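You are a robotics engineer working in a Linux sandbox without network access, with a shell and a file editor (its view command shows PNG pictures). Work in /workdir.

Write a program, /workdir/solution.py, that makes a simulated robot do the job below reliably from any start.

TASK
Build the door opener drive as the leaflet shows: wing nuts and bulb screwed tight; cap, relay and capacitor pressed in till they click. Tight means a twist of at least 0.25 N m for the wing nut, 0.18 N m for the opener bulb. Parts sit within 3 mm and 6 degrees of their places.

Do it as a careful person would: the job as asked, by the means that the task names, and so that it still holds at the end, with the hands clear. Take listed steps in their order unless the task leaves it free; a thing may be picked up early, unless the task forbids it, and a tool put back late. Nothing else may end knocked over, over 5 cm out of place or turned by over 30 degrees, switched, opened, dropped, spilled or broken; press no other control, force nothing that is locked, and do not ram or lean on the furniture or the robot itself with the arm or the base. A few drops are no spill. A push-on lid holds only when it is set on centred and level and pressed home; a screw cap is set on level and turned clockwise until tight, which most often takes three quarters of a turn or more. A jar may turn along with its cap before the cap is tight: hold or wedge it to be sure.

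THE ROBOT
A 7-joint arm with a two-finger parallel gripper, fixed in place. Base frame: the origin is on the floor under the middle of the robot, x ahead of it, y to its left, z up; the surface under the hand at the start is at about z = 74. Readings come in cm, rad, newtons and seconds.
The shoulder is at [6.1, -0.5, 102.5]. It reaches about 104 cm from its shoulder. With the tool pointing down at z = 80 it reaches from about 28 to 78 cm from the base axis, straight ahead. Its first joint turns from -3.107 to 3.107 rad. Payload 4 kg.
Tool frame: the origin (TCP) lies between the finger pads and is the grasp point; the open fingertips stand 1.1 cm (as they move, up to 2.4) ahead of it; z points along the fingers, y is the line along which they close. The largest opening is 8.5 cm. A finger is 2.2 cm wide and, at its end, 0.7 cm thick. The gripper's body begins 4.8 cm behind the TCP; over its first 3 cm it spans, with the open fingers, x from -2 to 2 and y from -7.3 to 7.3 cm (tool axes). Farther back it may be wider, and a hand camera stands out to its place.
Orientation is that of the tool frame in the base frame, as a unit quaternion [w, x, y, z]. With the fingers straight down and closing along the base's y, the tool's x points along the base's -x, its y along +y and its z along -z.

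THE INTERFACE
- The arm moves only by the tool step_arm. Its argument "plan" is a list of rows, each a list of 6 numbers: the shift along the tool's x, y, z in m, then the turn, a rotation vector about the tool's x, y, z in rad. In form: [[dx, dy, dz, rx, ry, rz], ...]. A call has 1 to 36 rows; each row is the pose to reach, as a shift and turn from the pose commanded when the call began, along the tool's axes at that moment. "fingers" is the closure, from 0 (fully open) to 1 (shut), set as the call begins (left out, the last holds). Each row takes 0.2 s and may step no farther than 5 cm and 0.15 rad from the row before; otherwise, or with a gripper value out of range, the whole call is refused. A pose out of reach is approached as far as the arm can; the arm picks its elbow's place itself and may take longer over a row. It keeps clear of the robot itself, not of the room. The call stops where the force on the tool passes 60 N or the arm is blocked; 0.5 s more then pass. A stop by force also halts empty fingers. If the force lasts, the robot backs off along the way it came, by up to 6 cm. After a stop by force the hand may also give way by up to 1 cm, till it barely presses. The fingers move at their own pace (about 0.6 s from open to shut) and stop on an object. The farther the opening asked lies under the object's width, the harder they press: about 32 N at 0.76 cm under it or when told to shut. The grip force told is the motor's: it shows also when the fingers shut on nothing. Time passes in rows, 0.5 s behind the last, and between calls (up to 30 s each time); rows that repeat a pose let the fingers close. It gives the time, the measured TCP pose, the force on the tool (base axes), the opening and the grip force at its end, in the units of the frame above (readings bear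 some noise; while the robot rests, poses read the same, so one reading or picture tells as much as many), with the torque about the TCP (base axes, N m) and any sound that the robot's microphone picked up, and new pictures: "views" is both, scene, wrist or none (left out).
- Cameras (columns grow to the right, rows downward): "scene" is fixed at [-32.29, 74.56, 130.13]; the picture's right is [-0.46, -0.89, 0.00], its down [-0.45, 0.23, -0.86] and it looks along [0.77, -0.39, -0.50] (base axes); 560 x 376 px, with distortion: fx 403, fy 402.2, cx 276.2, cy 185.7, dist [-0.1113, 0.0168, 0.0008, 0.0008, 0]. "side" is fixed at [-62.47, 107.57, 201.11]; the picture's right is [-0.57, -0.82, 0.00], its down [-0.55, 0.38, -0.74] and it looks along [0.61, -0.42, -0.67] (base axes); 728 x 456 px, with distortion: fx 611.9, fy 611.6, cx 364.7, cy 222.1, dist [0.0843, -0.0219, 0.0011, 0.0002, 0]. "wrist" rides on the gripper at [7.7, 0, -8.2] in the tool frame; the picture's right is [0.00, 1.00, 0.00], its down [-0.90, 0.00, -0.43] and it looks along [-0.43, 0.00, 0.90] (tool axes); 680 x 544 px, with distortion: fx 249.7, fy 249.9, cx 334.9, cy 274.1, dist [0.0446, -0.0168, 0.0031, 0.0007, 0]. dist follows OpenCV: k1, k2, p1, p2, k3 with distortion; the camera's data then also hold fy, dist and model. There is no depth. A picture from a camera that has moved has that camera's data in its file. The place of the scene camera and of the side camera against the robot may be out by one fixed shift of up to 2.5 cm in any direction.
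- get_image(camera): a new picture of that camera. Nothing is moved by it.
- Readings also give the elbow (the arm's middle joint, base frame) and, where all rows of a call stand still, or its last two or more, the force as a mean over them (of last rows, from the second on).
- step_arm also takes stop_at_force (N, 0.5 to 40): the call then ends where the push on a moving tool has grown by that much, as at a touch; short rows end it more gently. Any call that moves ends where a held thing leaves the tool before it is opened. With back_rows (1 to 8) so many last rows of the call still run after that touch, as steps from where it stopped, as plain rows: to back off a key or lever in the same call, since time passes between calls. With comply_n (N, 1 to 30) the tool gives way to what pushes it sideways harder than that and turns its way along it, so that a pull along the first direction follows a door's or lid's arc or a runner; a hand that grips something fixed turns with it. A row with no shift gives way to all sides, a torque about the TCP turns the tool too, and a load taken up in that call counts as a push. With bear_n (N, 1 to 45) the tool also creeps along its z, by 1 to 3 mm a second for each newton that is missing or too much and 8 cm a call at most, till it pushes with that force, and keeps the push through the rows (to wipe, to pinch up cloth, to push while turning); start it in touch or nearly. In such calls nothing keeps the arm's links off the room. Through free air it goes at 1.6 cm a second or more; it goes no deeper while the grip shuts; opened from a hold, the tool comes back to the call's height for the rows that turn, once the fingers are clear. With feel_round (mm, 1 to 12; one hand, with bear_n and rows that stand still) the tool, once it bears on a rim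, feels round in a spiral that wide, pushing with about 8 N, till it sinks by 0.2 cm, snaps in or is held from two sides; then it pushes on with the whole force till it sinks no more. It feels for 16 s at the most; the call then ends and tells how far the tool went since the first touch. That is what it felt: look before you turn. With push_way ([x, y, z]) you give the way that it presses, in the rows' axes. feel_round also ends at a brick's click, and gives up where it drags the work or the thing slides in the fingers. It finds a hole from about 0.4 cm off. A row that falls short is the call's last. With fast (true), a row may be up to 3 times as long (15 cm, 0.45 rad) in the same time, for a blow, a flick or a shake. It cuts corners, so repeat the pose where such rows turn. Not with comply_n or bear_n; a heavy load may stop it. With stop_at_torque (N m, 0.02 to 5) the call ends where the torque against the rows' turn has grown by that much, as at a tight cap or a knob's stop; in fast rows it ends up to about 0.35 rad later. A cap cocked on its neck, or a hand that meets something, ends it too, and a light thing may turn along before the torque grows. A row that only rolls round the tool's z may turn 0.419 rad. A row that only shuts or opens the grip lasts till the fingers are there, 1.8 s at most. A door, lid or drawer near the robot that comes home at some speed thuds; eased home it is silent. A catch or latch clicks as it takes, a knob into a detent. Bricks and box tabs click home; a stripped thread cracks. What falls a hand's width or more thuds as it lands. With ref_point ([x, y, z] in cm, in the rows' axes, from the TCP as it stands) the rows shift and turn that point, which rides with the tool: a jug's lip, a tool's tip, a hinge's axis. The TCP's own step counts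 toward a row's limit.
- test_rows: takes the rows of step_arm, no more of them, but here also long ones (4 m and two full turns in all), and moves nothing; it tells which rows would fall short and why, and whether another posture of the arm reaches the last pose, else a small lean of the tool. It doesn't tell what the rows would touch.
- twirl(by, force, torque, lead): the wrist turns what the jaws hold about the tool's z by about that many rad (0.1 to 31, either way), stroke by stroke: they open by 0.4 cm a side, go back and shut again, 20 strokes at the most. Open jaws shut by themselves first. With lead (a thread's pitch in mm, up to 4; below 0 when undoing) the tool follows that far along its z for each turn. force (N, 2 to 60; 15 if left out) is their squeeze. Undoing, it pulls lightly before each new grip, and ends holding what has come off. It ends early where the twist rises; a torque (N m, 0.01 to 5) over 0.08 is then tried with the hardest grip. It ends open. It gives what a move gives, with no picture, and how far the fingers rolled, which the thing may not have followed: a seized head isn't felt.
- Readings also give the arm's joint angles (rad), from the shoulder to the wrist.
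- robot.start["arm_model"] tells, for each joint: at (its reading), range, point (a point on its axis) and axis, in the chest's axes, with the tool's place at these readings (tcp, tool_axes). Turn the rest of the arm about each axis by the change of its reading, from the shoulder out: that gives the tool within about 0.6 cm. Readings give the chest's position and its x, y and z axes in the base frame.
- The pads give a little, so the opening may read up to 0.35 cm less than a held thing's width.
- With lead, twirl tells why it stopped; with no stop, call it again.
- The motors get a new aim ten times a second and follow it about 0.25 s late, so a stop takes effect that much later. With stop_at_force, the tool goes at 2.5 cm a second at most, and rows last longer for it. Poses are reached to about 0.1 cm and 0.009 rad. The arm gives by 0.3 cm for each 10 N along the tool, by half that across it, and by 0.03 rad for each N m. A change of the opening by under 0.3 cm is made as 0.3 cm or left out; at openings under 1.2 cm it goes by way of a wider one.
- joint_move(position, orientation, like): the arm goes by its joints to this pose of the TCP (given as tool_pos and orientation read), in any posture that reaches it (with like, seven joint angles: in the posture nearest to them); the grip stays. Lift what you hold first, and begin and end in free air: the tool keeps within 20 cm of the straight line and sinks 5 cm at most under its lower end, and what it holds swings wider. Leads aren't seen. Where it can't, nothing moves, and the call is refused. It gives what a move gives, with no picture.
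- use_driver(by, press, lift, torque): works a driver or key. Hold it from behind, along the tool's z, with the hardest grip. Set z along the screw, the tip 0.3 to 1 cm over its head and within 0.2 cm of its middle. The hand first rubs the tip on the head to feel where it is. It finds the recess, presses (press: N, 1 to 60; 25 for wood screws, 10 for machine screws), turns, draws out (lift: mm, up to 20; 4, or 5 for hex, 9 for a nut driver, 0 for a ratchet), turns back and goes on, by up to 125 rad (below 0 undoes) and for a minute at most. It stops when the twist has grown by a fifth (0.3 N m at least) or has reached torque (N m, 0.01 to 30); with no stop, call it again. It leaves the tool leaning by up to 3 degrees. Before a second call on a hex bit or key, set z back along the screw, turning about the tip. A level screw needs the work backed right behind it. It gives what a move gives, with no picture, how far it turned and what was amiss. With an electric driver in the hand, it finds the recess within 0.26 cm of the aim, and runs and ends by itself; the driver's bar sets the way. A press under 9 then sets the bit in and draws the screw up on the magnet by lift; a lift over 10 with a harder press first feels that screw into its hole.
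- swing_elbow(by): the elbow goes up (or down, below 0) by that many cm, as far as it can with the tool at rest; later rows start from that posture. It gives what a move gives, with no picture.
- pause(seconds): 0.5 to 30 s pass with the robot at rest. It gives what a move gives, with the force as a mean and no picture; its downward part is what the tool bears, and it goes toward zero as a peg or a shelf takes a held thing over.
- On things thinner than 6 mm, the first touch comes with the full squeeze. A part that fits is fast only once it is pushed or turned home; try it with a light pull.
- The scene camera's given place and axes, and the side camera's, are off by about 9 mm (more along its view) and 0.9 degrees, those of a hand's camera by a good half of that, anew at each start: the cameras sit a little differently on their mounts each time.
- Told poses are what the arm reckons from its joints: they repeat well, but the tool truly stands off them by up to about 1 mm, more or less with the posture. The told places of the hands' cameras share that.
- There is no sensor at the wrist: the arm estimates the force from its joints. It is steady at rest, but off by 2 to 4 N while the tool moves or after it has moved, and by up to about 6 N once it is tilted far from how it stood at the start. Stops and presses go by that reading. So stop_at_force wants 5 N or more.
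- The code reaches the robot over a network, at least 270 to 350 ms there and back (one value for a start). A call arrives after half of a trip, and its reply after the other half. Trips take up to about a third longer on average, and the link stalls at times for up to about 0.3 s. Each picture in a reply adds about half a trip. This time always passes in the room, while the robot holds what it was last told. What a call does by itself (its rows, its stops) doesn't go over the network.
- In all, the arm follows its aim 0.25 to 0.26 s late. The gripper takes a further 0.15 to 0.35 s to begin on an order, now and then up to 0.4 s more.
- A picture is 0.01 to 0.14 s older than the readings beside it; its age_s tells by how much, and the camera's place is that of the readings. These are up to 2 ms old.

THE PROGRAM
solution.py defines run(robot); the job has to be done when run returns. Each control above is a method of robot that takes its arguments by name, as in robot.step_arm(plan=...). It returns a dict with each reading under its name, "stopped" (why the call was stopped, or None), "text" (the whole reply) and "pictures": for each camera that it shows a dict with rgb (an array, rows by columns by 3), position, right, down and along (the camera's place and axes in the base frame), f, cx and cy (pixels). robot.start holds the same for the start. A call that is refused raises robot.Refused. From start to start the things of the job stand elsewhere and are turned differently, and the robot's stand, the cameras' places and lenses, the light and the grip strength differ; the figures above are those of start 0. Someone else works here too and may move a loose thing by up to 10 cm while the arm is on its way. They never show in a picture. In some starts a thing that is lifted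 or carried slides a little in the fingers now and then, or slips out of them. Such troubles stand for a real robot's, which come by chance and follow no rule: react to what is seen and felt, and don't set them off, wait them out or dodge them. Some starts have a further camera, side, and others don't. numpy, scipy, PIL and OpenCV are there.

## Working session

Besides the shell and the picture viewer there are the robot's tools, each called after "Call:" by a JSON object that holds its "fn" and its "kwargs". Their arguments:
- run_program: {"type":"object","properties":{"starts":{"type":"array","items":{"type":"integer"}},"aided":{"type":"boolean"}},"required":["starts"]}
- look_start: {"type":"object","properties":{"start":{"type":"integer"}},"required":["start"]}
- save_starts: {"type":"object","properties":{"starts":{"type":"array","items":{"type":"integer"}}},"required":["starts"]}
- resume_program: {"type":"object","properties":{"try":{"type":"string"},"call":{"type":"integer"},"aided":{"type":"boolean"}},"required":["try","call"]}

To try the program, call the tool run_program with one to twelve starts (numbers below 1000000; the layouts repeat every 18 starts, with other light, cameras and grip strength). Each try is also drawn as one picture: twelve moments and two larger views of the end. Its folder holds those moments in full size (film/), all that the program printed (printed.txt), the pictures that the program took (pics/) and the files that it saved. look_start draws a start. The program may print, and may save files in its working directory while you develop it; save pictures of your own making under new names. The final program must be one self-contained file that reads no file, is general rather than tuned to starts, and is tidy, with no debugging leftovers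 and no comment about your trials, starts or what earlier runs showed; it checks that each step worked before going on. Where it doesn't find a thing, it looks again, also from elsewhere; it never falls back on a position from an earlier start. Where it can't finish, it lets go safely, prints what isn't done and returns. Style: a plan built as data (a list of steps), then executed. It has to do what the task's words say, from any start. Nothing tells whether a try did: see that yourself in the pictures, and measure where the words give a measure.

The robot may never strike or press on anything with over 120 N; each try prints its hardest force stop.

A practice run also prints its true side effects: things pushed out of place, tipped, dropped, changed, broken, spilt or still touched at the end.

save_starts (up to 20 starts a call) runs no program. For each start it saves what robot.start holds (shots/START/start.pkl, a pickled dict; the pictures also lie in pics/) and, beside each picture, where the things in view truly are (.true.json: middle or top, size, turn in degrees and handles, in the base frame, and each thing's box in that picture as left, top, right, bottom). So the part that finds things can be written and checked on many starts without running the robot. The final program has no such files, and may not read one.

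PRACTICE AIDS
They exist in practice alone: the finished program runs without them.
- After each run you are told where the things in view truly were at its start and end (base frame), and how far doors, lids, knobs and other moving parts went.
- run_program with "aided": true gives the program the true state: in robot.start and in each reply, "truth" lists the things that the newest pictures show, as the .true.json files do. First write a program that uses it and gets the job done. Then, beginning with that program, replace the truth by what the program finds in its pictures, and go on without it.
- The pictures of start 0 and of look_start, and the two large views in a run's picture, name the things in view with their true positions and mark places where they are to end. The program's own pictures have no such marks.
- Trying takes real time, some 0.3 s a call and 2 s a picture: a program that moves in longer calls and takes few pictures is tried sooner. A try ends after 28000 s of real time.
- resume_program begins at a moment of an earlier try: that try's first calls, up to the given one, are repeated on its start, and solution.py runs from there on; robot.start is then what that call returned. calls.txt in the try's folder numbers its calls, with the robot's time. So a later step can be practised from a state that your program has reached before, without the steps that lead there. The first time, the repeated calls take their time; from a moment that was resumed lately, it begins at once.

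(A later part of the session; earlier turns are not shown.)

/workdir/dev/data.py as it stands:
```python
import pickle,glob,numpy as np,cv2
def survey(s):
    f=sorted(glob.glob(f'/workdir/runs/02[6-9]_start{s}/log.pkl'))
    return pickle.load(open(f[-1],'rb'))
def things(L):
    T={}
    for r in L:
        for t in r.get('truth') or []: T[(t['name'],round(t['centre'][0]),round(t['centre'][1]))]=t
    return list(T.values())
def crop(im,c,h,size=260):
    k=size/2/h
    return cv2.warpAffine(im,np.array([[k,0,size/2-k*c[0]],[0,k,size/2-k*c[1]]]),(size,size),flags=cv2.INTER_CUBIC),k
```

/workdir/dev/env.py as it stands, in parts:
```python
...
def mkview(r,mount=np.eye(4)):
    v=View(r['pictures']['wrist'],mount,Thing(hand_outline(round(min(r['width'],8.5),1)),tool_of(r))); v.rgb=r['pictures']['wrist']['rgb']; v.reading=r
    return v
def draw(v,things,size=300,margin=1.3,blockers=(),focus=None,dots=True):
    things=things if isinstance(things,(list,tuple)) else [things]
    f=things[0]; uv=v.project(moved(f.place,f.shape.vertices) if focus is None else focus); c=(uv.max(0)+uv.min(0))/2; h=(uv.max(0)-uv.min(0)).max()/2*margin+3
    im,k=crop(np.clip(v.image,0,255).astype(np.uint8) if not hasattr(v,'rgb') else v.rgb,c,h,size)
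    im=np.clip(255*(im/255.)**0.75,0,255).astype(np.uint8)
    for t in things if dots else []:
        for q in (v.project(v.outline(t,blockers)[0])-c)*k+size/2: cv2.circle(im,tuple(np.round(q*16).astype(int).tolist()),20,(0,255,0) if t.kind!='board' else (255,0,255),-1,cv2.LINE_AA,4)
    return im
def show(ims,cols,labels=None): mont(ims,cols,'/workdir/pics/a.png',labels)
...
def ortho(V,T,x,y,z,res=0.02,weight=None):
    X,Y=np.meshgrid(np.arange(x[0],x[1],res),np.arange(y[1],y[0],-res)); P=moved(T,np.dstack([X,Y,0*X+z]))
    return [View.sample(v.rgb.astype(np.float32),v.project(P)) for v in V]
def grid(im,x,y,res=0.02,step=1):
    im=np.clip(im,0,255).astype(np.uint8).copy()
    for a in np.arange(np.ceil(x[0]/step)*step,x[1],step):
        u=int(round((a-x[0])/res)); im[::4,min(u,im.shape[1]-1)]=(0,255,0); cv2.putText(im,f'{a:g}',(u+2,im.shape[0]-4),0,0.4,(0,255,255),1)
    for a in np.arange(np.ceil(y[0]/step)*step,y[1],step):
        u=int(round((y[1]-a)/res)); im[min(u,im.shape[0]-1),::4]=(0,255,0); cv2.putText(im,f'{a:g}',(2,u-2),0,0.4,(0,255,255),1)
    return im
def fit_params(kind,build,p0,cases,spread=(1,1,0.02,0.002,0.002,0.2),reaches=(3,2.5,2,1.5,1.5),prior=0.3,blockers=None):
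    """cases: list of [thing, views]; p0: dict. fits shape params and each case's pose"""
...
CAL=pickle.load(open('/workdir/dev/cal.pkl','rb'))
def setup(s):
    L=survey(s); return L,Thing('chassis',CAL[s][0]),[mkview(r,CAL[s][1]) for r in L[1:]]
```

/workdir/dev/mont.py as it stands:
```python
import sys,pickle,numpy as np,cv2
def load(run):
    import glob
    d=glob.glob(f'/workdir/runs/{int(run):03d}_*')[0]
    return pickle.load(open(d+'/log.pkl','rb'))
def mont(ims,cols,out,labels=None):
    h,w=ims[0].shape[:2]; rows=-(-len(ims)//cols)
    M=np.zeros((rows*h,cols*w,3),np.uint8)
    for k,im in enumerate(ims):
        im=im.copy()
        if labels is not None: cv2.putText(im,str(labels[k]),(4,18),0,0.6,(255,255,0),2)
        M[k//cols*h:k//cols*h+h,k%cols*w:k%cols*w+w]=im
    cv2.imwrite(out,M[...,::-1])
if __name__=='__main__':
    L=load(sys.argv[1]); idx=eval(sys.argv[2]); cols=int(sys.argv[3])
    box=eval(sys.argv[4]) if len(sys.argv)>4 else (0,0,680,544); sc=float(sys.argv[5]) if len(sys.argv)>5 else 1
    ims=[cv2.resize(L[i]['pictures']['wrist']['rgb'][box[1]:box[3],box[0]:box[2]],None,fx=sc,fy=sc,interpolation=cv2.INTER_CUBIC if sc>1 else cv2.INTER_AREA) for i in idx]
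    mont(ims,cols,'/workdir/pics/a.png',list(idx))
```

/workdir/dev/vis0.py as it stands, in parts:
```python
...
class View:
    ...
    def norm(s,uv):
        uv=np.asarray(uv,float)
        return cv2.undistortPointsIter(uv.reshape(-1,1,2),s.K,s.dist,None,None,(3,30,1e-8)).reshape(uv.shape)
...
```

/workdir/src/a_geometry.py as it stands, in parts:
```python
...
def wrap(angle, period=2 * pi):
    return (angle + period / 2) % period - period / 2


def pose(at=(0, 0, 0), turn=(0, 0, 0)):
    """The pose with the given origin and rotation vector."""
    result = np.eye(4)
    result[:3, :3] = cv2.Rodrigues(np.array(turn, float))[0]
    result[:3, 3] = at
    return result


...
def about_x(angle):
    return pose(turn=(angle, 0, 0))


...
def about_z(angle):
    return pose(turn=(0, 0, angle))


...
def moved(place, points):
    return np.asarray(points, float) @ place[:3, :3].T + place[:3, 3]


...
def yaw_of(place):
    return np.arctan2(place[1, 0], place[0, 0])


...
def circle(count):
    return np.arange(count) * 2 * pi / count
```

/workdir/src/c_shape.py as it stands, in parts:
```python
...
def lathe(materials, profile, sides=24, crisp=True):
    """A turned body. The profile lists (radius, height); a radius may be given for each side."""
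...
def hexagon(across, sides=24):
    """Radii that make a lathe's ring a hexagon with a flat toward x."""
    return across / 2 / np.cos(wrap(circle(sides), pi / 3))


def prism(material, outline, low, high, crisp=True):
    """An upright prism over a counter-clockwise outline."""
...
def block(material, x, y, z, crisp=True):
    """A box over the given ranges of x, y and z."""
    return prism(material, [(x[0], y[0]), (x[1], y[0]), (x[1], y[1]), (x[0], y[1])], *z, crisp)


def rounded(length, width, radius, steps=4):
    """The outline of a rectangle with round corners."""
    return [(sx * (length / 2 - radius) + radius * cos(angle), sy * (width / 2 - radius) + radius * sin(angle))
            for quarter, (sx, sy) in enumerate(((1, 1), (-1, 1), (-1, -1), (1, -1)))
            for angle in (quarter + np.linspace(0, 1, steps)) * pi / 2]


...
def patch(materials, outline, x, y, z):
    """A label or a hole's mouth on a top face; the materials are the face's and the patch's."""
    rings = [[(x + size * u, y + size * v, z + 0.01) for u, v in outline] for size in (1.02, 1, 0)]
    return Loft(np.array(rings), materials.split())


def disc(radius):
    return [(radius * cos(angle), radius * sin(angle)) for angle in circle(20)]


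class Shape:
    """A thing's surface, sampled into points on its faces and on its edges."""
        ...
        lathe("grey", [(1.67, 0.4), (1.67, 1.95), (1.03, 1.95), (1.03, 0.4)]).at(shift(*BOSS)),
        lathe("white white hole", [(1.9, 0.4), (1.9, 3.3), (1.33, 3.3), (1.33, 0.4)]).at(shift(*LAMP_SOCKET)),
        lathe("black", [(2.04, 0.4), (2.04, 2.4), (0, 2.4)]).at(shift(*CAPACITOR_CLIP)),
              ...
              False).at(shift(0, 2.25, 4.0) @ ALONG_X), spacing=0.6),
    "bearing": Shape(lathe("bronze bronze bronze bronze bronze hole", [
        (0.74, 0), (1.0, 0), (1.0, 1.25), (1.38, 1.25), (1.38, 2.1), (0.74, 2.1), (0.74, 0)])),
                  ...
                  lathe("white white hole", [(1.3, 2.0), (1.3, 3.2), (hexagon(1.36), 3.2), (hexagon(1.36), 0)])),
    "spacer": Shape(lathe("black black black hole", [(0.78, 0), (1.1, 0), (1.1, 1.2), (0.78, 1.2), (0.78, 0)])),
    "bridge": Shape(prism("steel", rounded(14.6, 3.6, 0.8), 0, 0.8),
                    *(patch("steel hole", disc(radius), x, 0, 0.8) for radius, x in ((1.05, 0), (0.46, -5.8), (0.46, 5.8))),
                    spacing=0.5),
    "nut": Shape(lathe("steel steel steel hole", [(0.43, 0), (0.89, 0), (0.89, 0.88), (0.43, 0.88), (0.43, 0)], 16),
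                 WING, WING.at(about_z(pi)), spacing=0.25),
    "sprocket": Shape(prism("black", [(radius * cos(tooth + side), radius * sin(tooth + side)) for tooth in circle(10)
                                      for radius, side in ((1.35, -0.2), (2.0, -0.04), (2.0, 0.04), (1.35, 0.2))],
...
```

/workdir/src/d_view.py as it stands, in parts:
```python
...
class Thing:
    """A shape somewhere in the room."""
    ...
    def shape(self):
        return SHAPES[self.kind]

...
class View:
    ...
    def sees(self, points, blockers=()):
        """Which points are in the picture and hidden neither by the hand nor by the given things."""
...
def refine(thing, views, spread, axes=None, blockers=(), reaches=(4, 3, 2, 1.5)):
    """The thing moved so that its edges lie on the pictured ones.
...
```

View /workdir/pics/a.png

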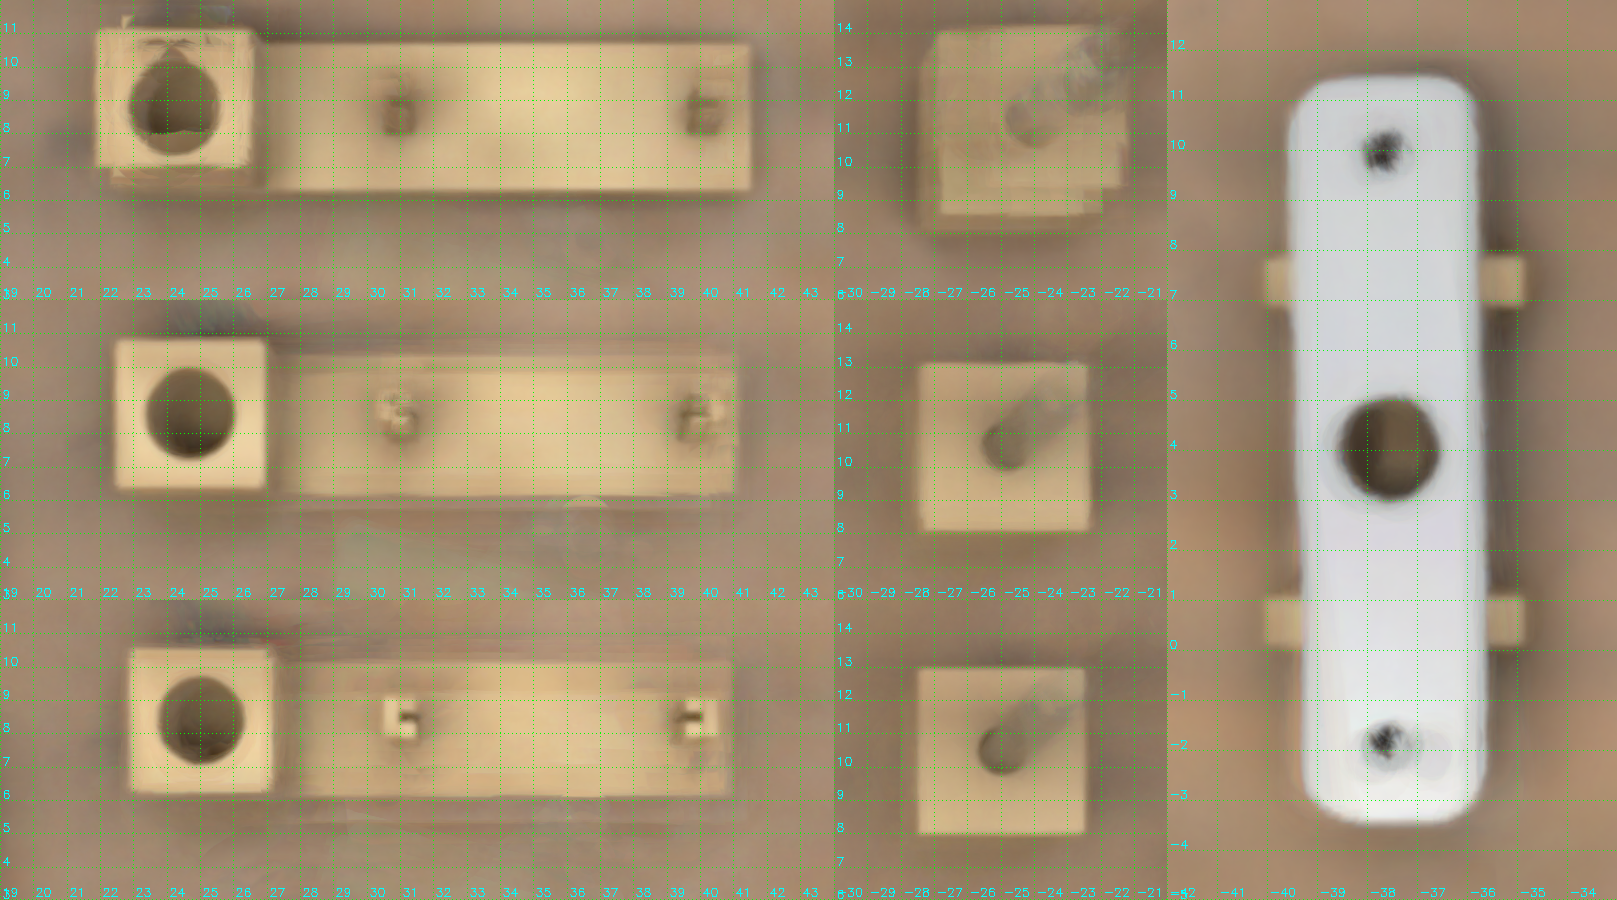

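```bash
cd /workdir; cat >> dev/env.py <<'E'
KIND={'flanged bearing':'bearing','drive shaft':'shaft','nylon gear':'gear','shaft spacer':'spacer','bearing bridge':'bridge','chain sprocket':'sprocket','control board':'board','wing nut':'nut','shaft cap':'cap','motor capacitor':'capacitor','motor relay':'relay','opener bulb':'bulb'}
def upright_cases(kind,starts,n=3,extra=True):
    out=[]
    for s in starts:
        L,ch,V=setup(s)
        if s==5 and extra: V=V+[mkview(r,CAL[5][1]) for r in load(4)[17:]]
        for t in things(L):
            if KIND.get(t['name'])==kind:
                th=Thing(kind,pose((*t['centre'][:2],ch.place[2,3]+{'shaft':0.5,'bridge':0.9}.get(kind,0)),(0,0,radians(t['yaw']))))
                W=[v for v in V if v.sees(moved(th.place,th.shape.vertices[::5])).all()]; W.sort(key=lambda v:norm(v.eye-th.middle))
                out.append([th,W[:n]])
    return out
E
cat > /tmp/t.py <<'E'
exec(open('/workdir/dev/env.py').read())
S=(5,0,1,7,11,13,17); ims=[]
def go(kind,build,p0,**kw):
    SHAPES[kind]=build(type('P',(),p0)); cases=upright_cases(kind,S,4); y0=[yaw_of(c[0].place) for c in cases]
    fit_params(kind,build,p0,cases,**kw); c=cases[0]; print('   yaw d',np.round(np.degrees([wrap(yaw_of(c[0].place)-y) for c,y in zip(cases,y0)]),1))
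    ims.extend([draw(c[1][0],c[0],250,1.15),draw(c[1][1],c[0],250,1.15),draw(c[1][1],c[0],250,1.15,dots=False)])
go('bearing',lambda p:Shape(lathe("bronze bronze bronze bronze bronze hole", [(p.b, 0), (p.r, 0), (p.r, p.z), (p.R, p.z), (p.R, p.h), (p.b, p.h), (p.b, 0)])),dict(b=.74,r=1,z=1.25,R=1.38,h=2.1))
go('shaft',lambda p:Shape(lathe("steel", [(hexagon(p.a, 12), 4), (hexagon(p.a, 12), p.z),(p.r, p.z), (p.r, p.h), (0, p.h)], 12)),dict(a=1.29,z=10.7,r=.42,h=11.9))
go('gear',lambda p:Shape(lathe("white", [(0.8, 0), (p.R, 0), (p.R, p.z), (p.r, p.z)]),lathe("white white hole", [(p.r, p.z), (p.r, p.h), (hexagon(p.a), p.h), (hexagon(p.a), 0)])),dict(R=3.05,z=2,r=1.3,h=3.2,a=1.36))
go('spacer',lambda p:Shape(lathe("black black black hole", [(p.b, 0), (p.r, 0), (p.r, p.h), (p.b, p.h), (p.b, 0)])),dict(b=.78,r=1.1,h=1.2))
go('bridge',lambda p:Shape(prism("steel", rounded(p.L, p.W, p.R), 0, p.h),*(patch("steel hole", disc(radius), x, 0, p.h) for radius, x in ((p.b, 0), (p.c, -p.x), (p.c, p.x)))),dict(L=14.6,W=3.6,R=.8,h=.8,b=1.05,c=.46,x=5.8))
def nut(p):
    W=prism("steel", [(p.x0, p.z0), (p.x1, p.z0), (p.x2, p.z2), (p.x3, p.z3), (p.x4, p.z3), (p.x0, p.z5)],-p.t, p.t).at(about_x(pi / 2))
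    return Shape(lathe("steel steel steel hole", [(p.b, 0), (p.r, 0), (p.r2, p.h), (p.b, p.h), (p.b, 0)], 16),W, W.at(about_z(pi)), spacing=0.25)
go('nut',nut,dict(x0=.7,z0=.25,x1=1.2,x2=1.9,z2=1.2,x3=1.89,z3=2,x4=1.25,z5=.9,t=.195,b=.43,r=.89,r2=.88,h=.88))
go('sprocket',lambda p:Shape(prism("black", [(radius * cos(tooth + side+p.o), radius * sin(tooth + side+p.o)) for tooth in circle(10) for radius, side in ((p.r0, -p.s0), (p.r1, -p.s1), (p.r1, p.s1), (p.r0, p.s0))],0, p.z),
   lathe("black black hole", [(p.r, p.z), (p.r, p.h), (hexagon(p.a), p.h), (hexagon(p.a), 0)])),dict(o=0,r0=1.35,s0=.2,r1=2,s1=.04,z=.5,r=1.2,h=1.6,a=1.36))
go('cap',lambda p:Shape(lathe("red", [(0, 0), (p.r, 0), (p.r2, p.h), (0, p.h)])),dict(r=.9,r2=.89,h=1.6))
go('relay',lambda p:Shape(block("blue", (-p.a, p.a), (-p.b, p.b), (0, p.h))),dict(a=1.4,b=1.4,h=3))
show(ims,6)
E
time python3 /tmp/t.py
```

```text
bearing res 0.287 b=0.69, r=0.96, z=1.20, R=1.37, h=2.03
   yaw d [-0.9 -0.1 -3.6  0.5  0.7 -2.2 -2.   1.2  1.3  1.8 -1.4  2.3  1.8  0.7]
shaft res 0.364 a=1.21, z=10.67, r=0.42, h=11.72
   yaw d [-12.7  14.4   3.9   4.6   4.4  22.1   3.9]
gear res 0.375 R=3.05, z=1.95, r=1.27, h=3.11, a=1.18
   yaw d [ 3.9  2.2  0.2  0.8 -6.7 -2.5 -0.6]
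spacer res 0.277 b=0.69, r=1.09, h=1.12
   yaw d [-11.5  -0.2  -3.7   2.    5.8   4.5  -0.4]
bridge res 0.241 L=14.52, W=3.56, R=0.78, h=0.67, b=1.04, c=0.45, x=5.78
   yaw d [ 0.2 -0.  -0.1 -0.1  0.   0.1 -0.1]
nut res 0.263 x0=0.67, z0=0.41, x1=1.16, x2=1.86, z2=1.17, x3=1.81, z3=1.91, x4=1.20, z5=1.03, t=0.19, b=0.42, r=0.74, r2=0.89, h=0.86
   yaw d [ 0.4 -0.1  0.1  0.5 -0.2  0.2 -0.1 -0.7 -0.1 -0.3 -0.1 -0.2  0.1 -0.8]
sprocket res 0.468 o=-0.02, r0=1.42, s0=0.21, r1=2.07, s1=0.02, z=0.45, r=1.19, h=1.57, a=1.19
   yaw d [-1.1  1.2  0.9  4.7 -0.9 -1.  -6.6]
cap res 0.249 r=0.87, r2=0.89, h=1.38
   yaw d [ 5.9  1.7  0.4 -2.8 -0.6  2.  -0.8]
relay res 0.236 a=1.37, b=1.37, h=2.92
   yaw d [ 0.2 -0.4  0.3  0.2 -0.3 -0.7 -0.2]
real	0m12.437s
user	0m12.015s
sys	0m0.608s
```

View /workdir/pics/a.png

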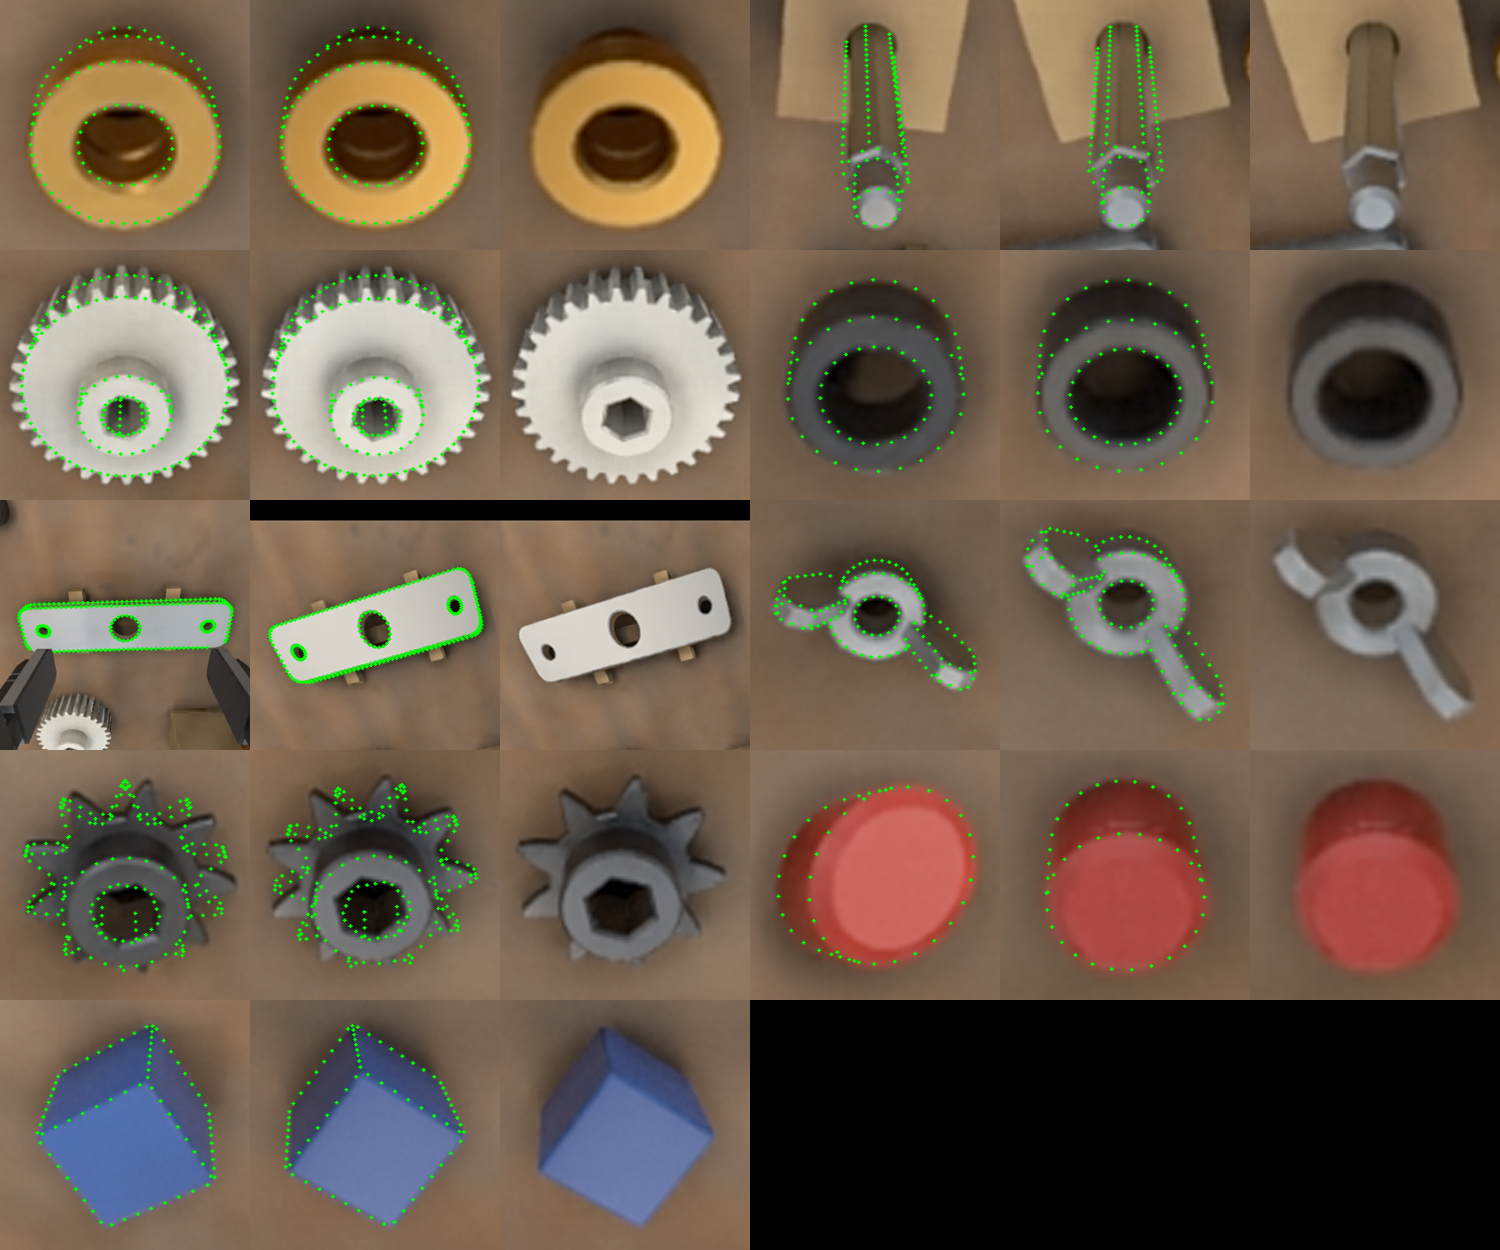

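```bash
cd /workdir; cat > /tmp/t.py <<'E'
exec(open('/workdir/dev/env.py').read())
ims=[]
for kind,zs,h in (('sprocket',(0.45,1.57),2.4),('gear',(1.95,3.11),3.5),('shaft',(10.67,11.8),1.2),('nut',(0.86,1.9),2.2)):
    cases=upright_cases(kind,(5,0,1,7,11,13,17,9,15),3)
    for z in zs:
        A=[]
        for t,V in cases:
            t=refine(t,V,(0.2,0.2,0,0,0,0)); A+=ortho(V,t.place,(-h,h),(-h,h),z,h/190)
        ims.append(grid(255*(np.mean(A,0)/255)**0.6,(-h,h),(-h,h),h/190)[:380,:380])
show(ims,4)
E
python3 /tmp/t.py
```

```text
(no output)
```

View /workdir/pics/a.png

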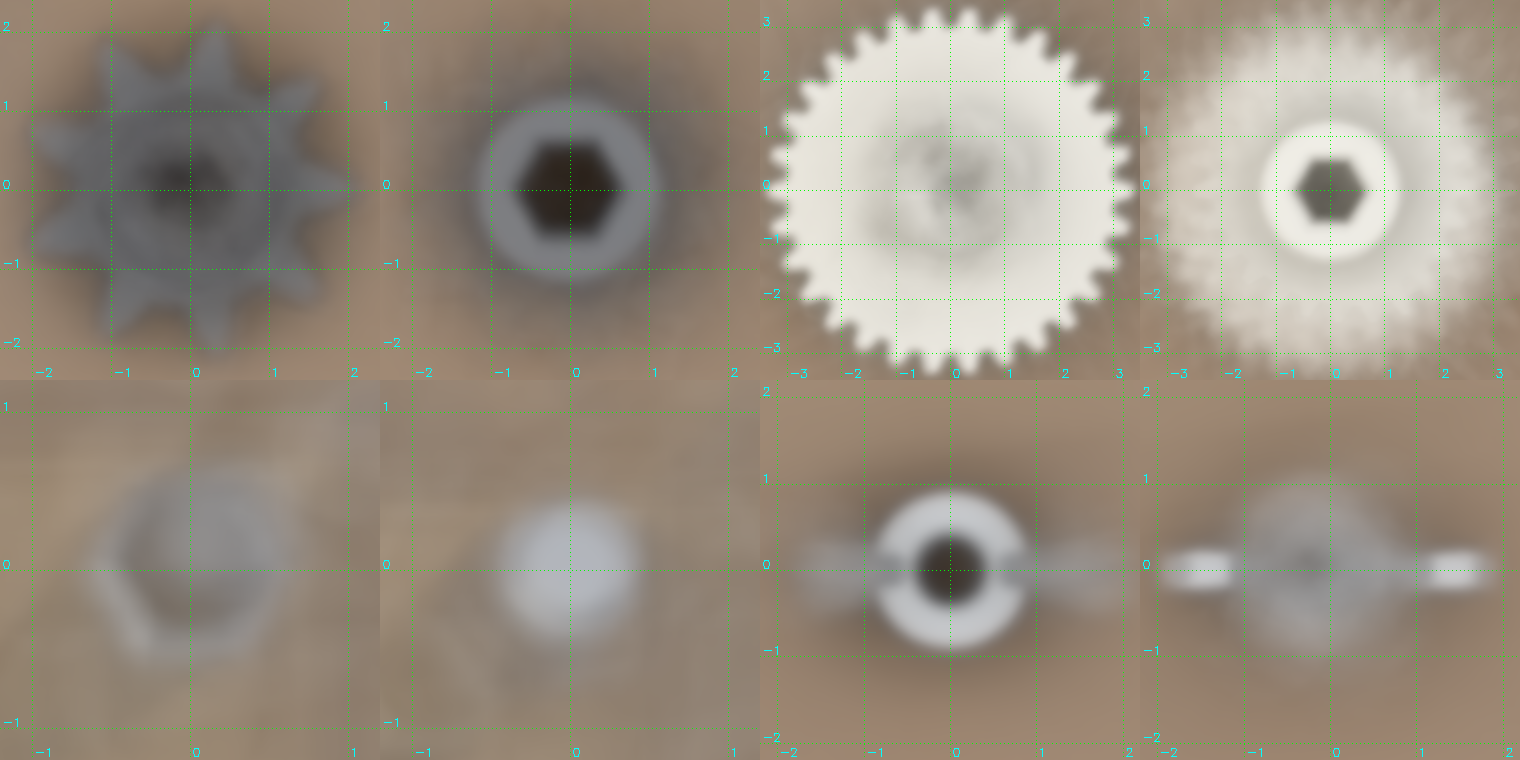

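```bash
cd /workdir; grep -h "gripped\|drive shaft" runs/005_start5/printed.txt | sed -e "s/'size.*'yaw'/yaw/" | cut -c1-230 | head -22; grep -h "shaft'" runs/005_start5/printed.txt | head -0; grep -n "fingers" runs/005_start5/calls.txt | head -12 | cut -c1-150
```

```text
[8] gripped t 25.5 p [22.73, 43.01, 77.44] err [0.03 0.01 0.04] F [0.6, -1.2, -0.3] T [0.08, -0.13, 0.06] w 2.72 39.7 q [0.885, 0.792, -0.482, 1.782, 0.532, 0.7, -0.613] 
     {'name': 'drive shaft', 'centre': [37.8, 59.0, 80.4], yaw: -45.0, 'tilt': 0, 'foot_top_z': [74.5, 86.4]}
[16] gripped t 73.3 p [37.79, 58.99, 85.37] err [-0.01 -0.01 -0.08] F [0.7, -1.7, -0.7] T [0.16, 0.23, -0.05] w 1.29 39.6 q [0.937, 1.086, -0.445, 0.744, 0.396, 1.372, -0.456] 
     {'name': 'drive shaft', 'centre': [37.9, 59.0, 80.5], yaw: -45.0, 'tilt': 1, 'foot_top_z': [74.5, 86.4]}
     {'name': 'drive shaft', 'centre': [37.9, 59.0, 83.4], yaw: -45.0, 'tilt': 1, 'foot_top_z': [77.5, 89.4]}
     {'name': 'drive shaft', 'centre': [45.7, 33.6, 82.9], yaw: -45.0, 'tilt': 0, 'foot_top_z': [76.9, 88.9]}
     {'name': 'drive shaft', 'centre': [45.7, 33.7, 80.3], yaw: -45.0, 'tilt': 0, 'foot_top_z': [74.4, 86.3]}
     {'name': 'drive shaft', 'centre': [45.7, 33.7, 80.3], yaw: -45.0, 'tilt': 0, 'foot_top_z': [74.4, 86.3]}
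[23] gripped t 106.7 p [28.68, 51.78, 78.64] err [-0.02 -0.02 -0.03] F [-0.3, -0.9, -1.9] T [0.08, -0.01, 0.04] w 2.6 40.0 q [0.932, 0.923, -0.422, 1.37, 0.419, 0.937, -0.604] 
[29] gripped t 151.8 p [13.21, 63.15, 76.58] err [ 0.01 -0.05 -0.05] F [0.2, -0.9, -0.5] T [0.24, 0.09, 0.08] w 2.21 39.5 q [1.274, 1.098, -0.436, 1.04, 0.435, 1.087, -0.649] 
[37] gripped t 213.8 p [24.37, 63.31, 76.78] err [-0.03  0.01 -0.04] F [-0.7, -1.1, -0.9] T [0.17, -0.02, 0.01] w 3.61 39.0 q [1.15, 1.14, -0.37, 0.901, 0.363, 1.154, -0.679] 
```

```bash
cd /workdir; for r in 006 007 008 009 010; do echo == $r; grep -h -B1 "drive shaft" runs/${r}_start5/printed.txt | sed -e "s/'size.*'yaw'/yaw/" -e "s/F \[.*\] w /w /" | cut -c1-170 | head -16; done
```

```text
== 006
== 007
== 008
== 009
== 010
```

```bash
cd /workdir; for r in 007 009; do echo == $r; sed -e "s/'size.*'yaw'/yaw/" -e "s/F \[.*\] w /w /" runs/${r}_start5/printed.txt | cut -c1-150 | head -14; done; sed -e "s/'size.*'yaw'/yaw/" -e "s/F \[.*\] w /w /" runs/010_start5/printed.txt | cut -c1-170 | sed -n 28,50p;  sed -e "s/'size.*'yaw'/yaw/" -e "s/F \[.*\] w /w /" runs/005_start5/printed.txt | cut -c1-150 | grep -A14 "^\[25\]"
```

```text
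== 007
STOP stopped in row 7: the force on the tool changed by as much as was asked; the commanded pose now lies on the row's line, as far along as the tool 
lowered t 321.7 p [49.71, 29.73, 85.78] err [0. 0. 0.] w 1.79 39.7 q [0.387, 0.733, -0.356, 1.471, 0.283, 0.986, -0.035] stopped in row 7: the force o
     >> ["stopped in row 7: the force on the tool changed by as much as was asked; the commanded pose now lies on the row's line, as far along as the 
[0] seat t 322.7 p [49.71, 29.73, 85.78] err [0. 0. 0.] w 1.79 39.6 q [0.387, 0.733, -0.356, 1.471, 0.283, 0.986, -0.033] 
     {'name': 'wing nut', 'centre': [49.8, 29.6, 84.1], yaw: -131.0, 'tilt': 0, 'foot_top_z': [83.1, 85.1]}
STOP stopped in row 4: the torque grew by the amount asked; the commanded pose is now the measured one []
turn t 324.4 p [49.73, 29.7, 85.77] err [0. 0. 0.] w 1.79 39.5 q [0.435, 0.721, -0.272, 1.475, 0.216, 0.976, -0.284] stopped in row 4: the torque grew
     >> ['stopped in row 4: the torque grew by the amount asked; the commanded pose is now the measured one']
[1] turned t 325.4 p [49.73, 29.7, 85.77] err [0. 0. 0.] w 1.79 39.9 q [0.435, 0.721, -0.272, 1.475, 0.216, 0.974, -0.284] 
     {'name': 'wing nut', 'centre': [49.8, 29.6, 84.1], yaw: -149.0, 'tilt': 0, 'foot_top_z': [83.1, 85.1]}
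regrip t 333.2 p [49.77, 29.64, 85.74] err [ 0.04 -0.06 -0.03] w 1.79 40.3 q [-0.01, 1.196, -1.443, 1.459, 1.185, 1.491, 2.211] 
STOP stopped in row 3: the torque grew by the amount asked; the commanded pose is now the measured one []
turn t 334.7 p [49.77, 29.63, 85.73] err [0. 0. 0.] w 1.79 39.8 q [-0.007, 1.173, -1.408, 1.459, 1.157, 1.463, 1.934] stopped in row 3: the torque gre
     >> ['stopped in row 3: the torque grew by the amount asked; the commanded pose is now the measured one']
== 009
-11.706136121480421
[0] regrip t 481.2 p [49.84, 29.64, 86.08] err [ 0.04 -0.02 -0.01] w 0.39 36.0 q [-0.009, 1.339, -1.662, 1.452, 1.349, 1.679, 1.988] 
     {'name': 'wing nut', 'centre': [49.9, 29.6, 83.6], yaw: -162.0, 'tilt': 0, 'foot_top_z': [82.6, 84.6]}
more t 482.6 p [49.83, 29.65, 86.08] err [ 0.03 -0.01 -0.01] w 0.45 36.3 q [-0.007, 1.333, -1.653, 1.452, 1.342, 1.674, 1.939] 
     -164.0 []
more t 483.9 p [49.83, 29.65, 86.08] err [ 0.03 -0.01 -0.01] w 0.45 37.0 q [-0.007, 1.326, -1.644, 1.45, 1.335, 1.667, 1.878] 
     -167.0 []
more t 485.2 p [49.83, 29.64, 86.08] err [ 0.03 -0.02 -0.01] w 0.53 37.0 q [-0.007, 1.319, -1.632, 1.449, 1.328, 1.658, 1.808] 
     -170.0 []
more t 486.5 p [49.83, 29.65, 86.09] err [ 0.03 -0.01  0.  ] w 0.56 38.0 q [-0.005, 1.321, -1.635, 1.447, 1.33, 1.665, 1.744] 
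     -172.0 []
more t 487.8 p [49.82, 29.64, 86.09] err [ 0.02 -0.02  0.  ] w 0.59 38.5 q [-0.007, 1.314, -1.627, 1.45, 1.323, 1.655, 1.674] 
     -175.0 []
more t 489.2 p [49.81, 29.64, 86.09] err [ 0.01 -0.02  0.  ] w 0.67 39.4 q [-0.007, 1.307, -1.616, 1.449, 1.316, 1.648, 1.607] 
     >> []
{'name': 'wing nut', 'centre': [41.7, 37.8, 83.8], yaw: 145.0, 'tilt': 0, 'foot_top_z': [82.8, 84.8]}
turn t 606.3 p [41.35, 37.84, 86.21] err [-0.21 -0.01 -0.11] w 0.39 35.7 q [1.244, 0.763, 0.745, 1.536, -0.565, 1.07, -0.972] 
     >> []
{'name': 'wing nut', 'centre': [41.7, 37.8, 83.8], yaw: -35.0, 'tilt': 0, 'foot_top_z': [82.8, 84.8]}
turn t 617.2 p [41.37, 37.83, 86.16] err [-0.19 -0.02 -0.1 ] w 0.39 36.5 q [1.246, 0.764, 0.747, 1.534, -0.565, 1.072, -0.979] 
     >> []
{'name': 'wing nut', 'centre': [41.7, 37.8, 83.7], yaw: 145.0, 'tilt': 0, 'foot_top_z': [82.7, 84.7]}
turn t 628.0 p [41.38, 37.81, 86.12] err [-0.18 -0.04 -0.08] w 0.39 36.1 q [1.248, 0.766, 0.747, 1.534, -0.567, 1.072, -0.976] 
     >> []
{'name': 'wing nut', 'centre': [41.7, 37.8, 83.6], yaw: -35.0, 'tilt': 0, 'foot_top_z': [82.6, 84.6]}
STOP stopped in row 11: the torque grew by the amount asked; the commanded pose is now the measured one []
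turn t 638.6 p [41.41, 37.8, 86.05] err [0. 0. 0.] w 0.39 36.3 q [1.203, 0.74, 0.663, 1.541, -0.508, 1.035, -0.864] stopped in row 11: the torque grew by the amount asked
     >> ['stopped in row 11: the torque grew by the amount asked; the commanded pose is now the measured one']
{'name': 'wing nut', 'centre': [41.7, 37.8, 83.6], yaw: 153.0, 'tilt': 0, 'foot_top_z': [82.6, 84.6]}
[5] tight t 639.6 p [41.41, 37.8, 86.05] err [0. 0. 0.] w 0.39 36.5 q [1.203, 0.74, 0.663, 1.541, -0.508, 1.035, -0.864] 
     {'name': 'wing nut', 'centre': [41.7, 37.8, 83.6], yaw: 153.0, 'tilt': 0, 'foot_top_z': [82.6, 84.6]}
more t 641.1 p [41.41, 37.8, 86.05] err [0. 0. 0.] w 0.48 36.5 q [1.21, 0.744, 0.675, 1.539, -0.517, 1.04, -0.911] 
more t 642.5 p [41.42, 37.8, 86.05] err [0.01 0.   0.  ] w 0.56 38.2 q [1.22, 0.749, 0.695, 1.539, -0.531, 1.045, -0.986] 
more t 643.8 p [41.42, 37.8, 86.05] err [0.01 0.   0.  ] w 0.64 39.0 q [1.229, 0.754, 0.714, 1.543, -0.546, 1.051, -1.061] 
[6] open t 646.2 p [41.42, 37.8, 86.05] err [0.01 0.   0.  ] w 4.0 0.1 q [1.234, 0.756, 0.721, 1.543, -0.552, 1.052, -1.086] 
     {'name': 'wing nut', 'centre': [41.7, 37.8, 83.6], yaw: 147.0, 'tilt': 0, 'foot_top_z': [82.6, 84.6]}
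[7] before t 655.1 p [63.85, 39.79, 81.18] err [ 0.05 -0.01  0.  ] w 4.0 0.0 q [0.607, 1.201, 0.021, 0.55, -0.017, 1.391, 0.192] 
[25] above t 117.6 p [45.66, 33.68, 91.38] err [ 0.02 -0.01  0.01] w 2.6 40.0 q [0.422, 0.67, -0.485, 1.424, 0.325, 1.129, -0.173] 
     {'name': 'nylon gear', 'centre': [45.7, 33.6, 88.3], yaw: 15.0, 'tilt': 0, 'foot_top_z': [86.7, 89.9]}
lowered t 131.9 p [45.63, 33.72, 81.98] err [-0.01  0.03  0.01] w 2.6 39.9 q [0.452, 0.791, -0.426, 1.534, 0.382, 0.902, -0.22] 
     >> []
   bottom at 3.314908939794641
[26] seated t 132.8 p [45.63, 33.73, 81.99] err [-0.01  0.04  0.02] w 2.6 40.0 q [0.452, 0.791, -0.426, 1.534, 0.382, 0.902, -0.22] 
     {'name': 'nylon gear', 'centre': [45.7, 33.6, 78.9], yaw: 15.0, 'tilt': 0, 'foot_top_z': [77.3, 80.5]}
[27] released t 137.3 p [45.63, 33.73, 85.96] err [-0.01  0.04 -0.01] w 3.53 0.1 q [0.442, 0.733, -0.447, 1.496, 0.351, 0.995, -0.195] 
     {'name': 'nylon gear', 'centre': [45.7, 33.7, 78.5], yaw: 16.0, 'tilt': 0, 'foot_top_z': [76.9, 80.1]}
[28] before t 146.3 p [13.21, 63.16, 80.6] err [ 0.01 -0.04 -0.03] w 3.81 0.0 q [1.271, 1.047, -0.454, 1.016, 0.424, 1.162, -0.641] 
     {'name': 'shaft spacer', 'centre': [13.2, 63.2, 74.6], yaw: 59.0, 'tilt': 0, 'foot_top_z': [74.0, 75.2]}
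[29] gripped t 151.8 p [13.21, 63.15, 76.58] err [ 0.01 -0.05 -0.05] w 2.21 39.5 q [1.274, 1.098, -0.436, 1.04, 0.435, 1.087, -0.649] 
     {'name': 'shaft spacer', 'centre': [13.3, 63.2, 74.6], yaw: 59.0, 'tilt': 0, 'foot_top_z': [74.0, 75.2]}
[30] lifted t 154.1 p [13.24, 63.19, 79.58] err [ 0.04 -0.01 -0.05] w 2.21 40.1 q [1.265, 1.063, -0.466, 1.021, 0.442, 1.147, -0.649] 
     {'name': 'shaft spacer', 'centre': [13.3, 63.2, 77.6], yaw: 59.0, 'tilt': 0, 'foot_top_z': [77.0, 78.2]}
```

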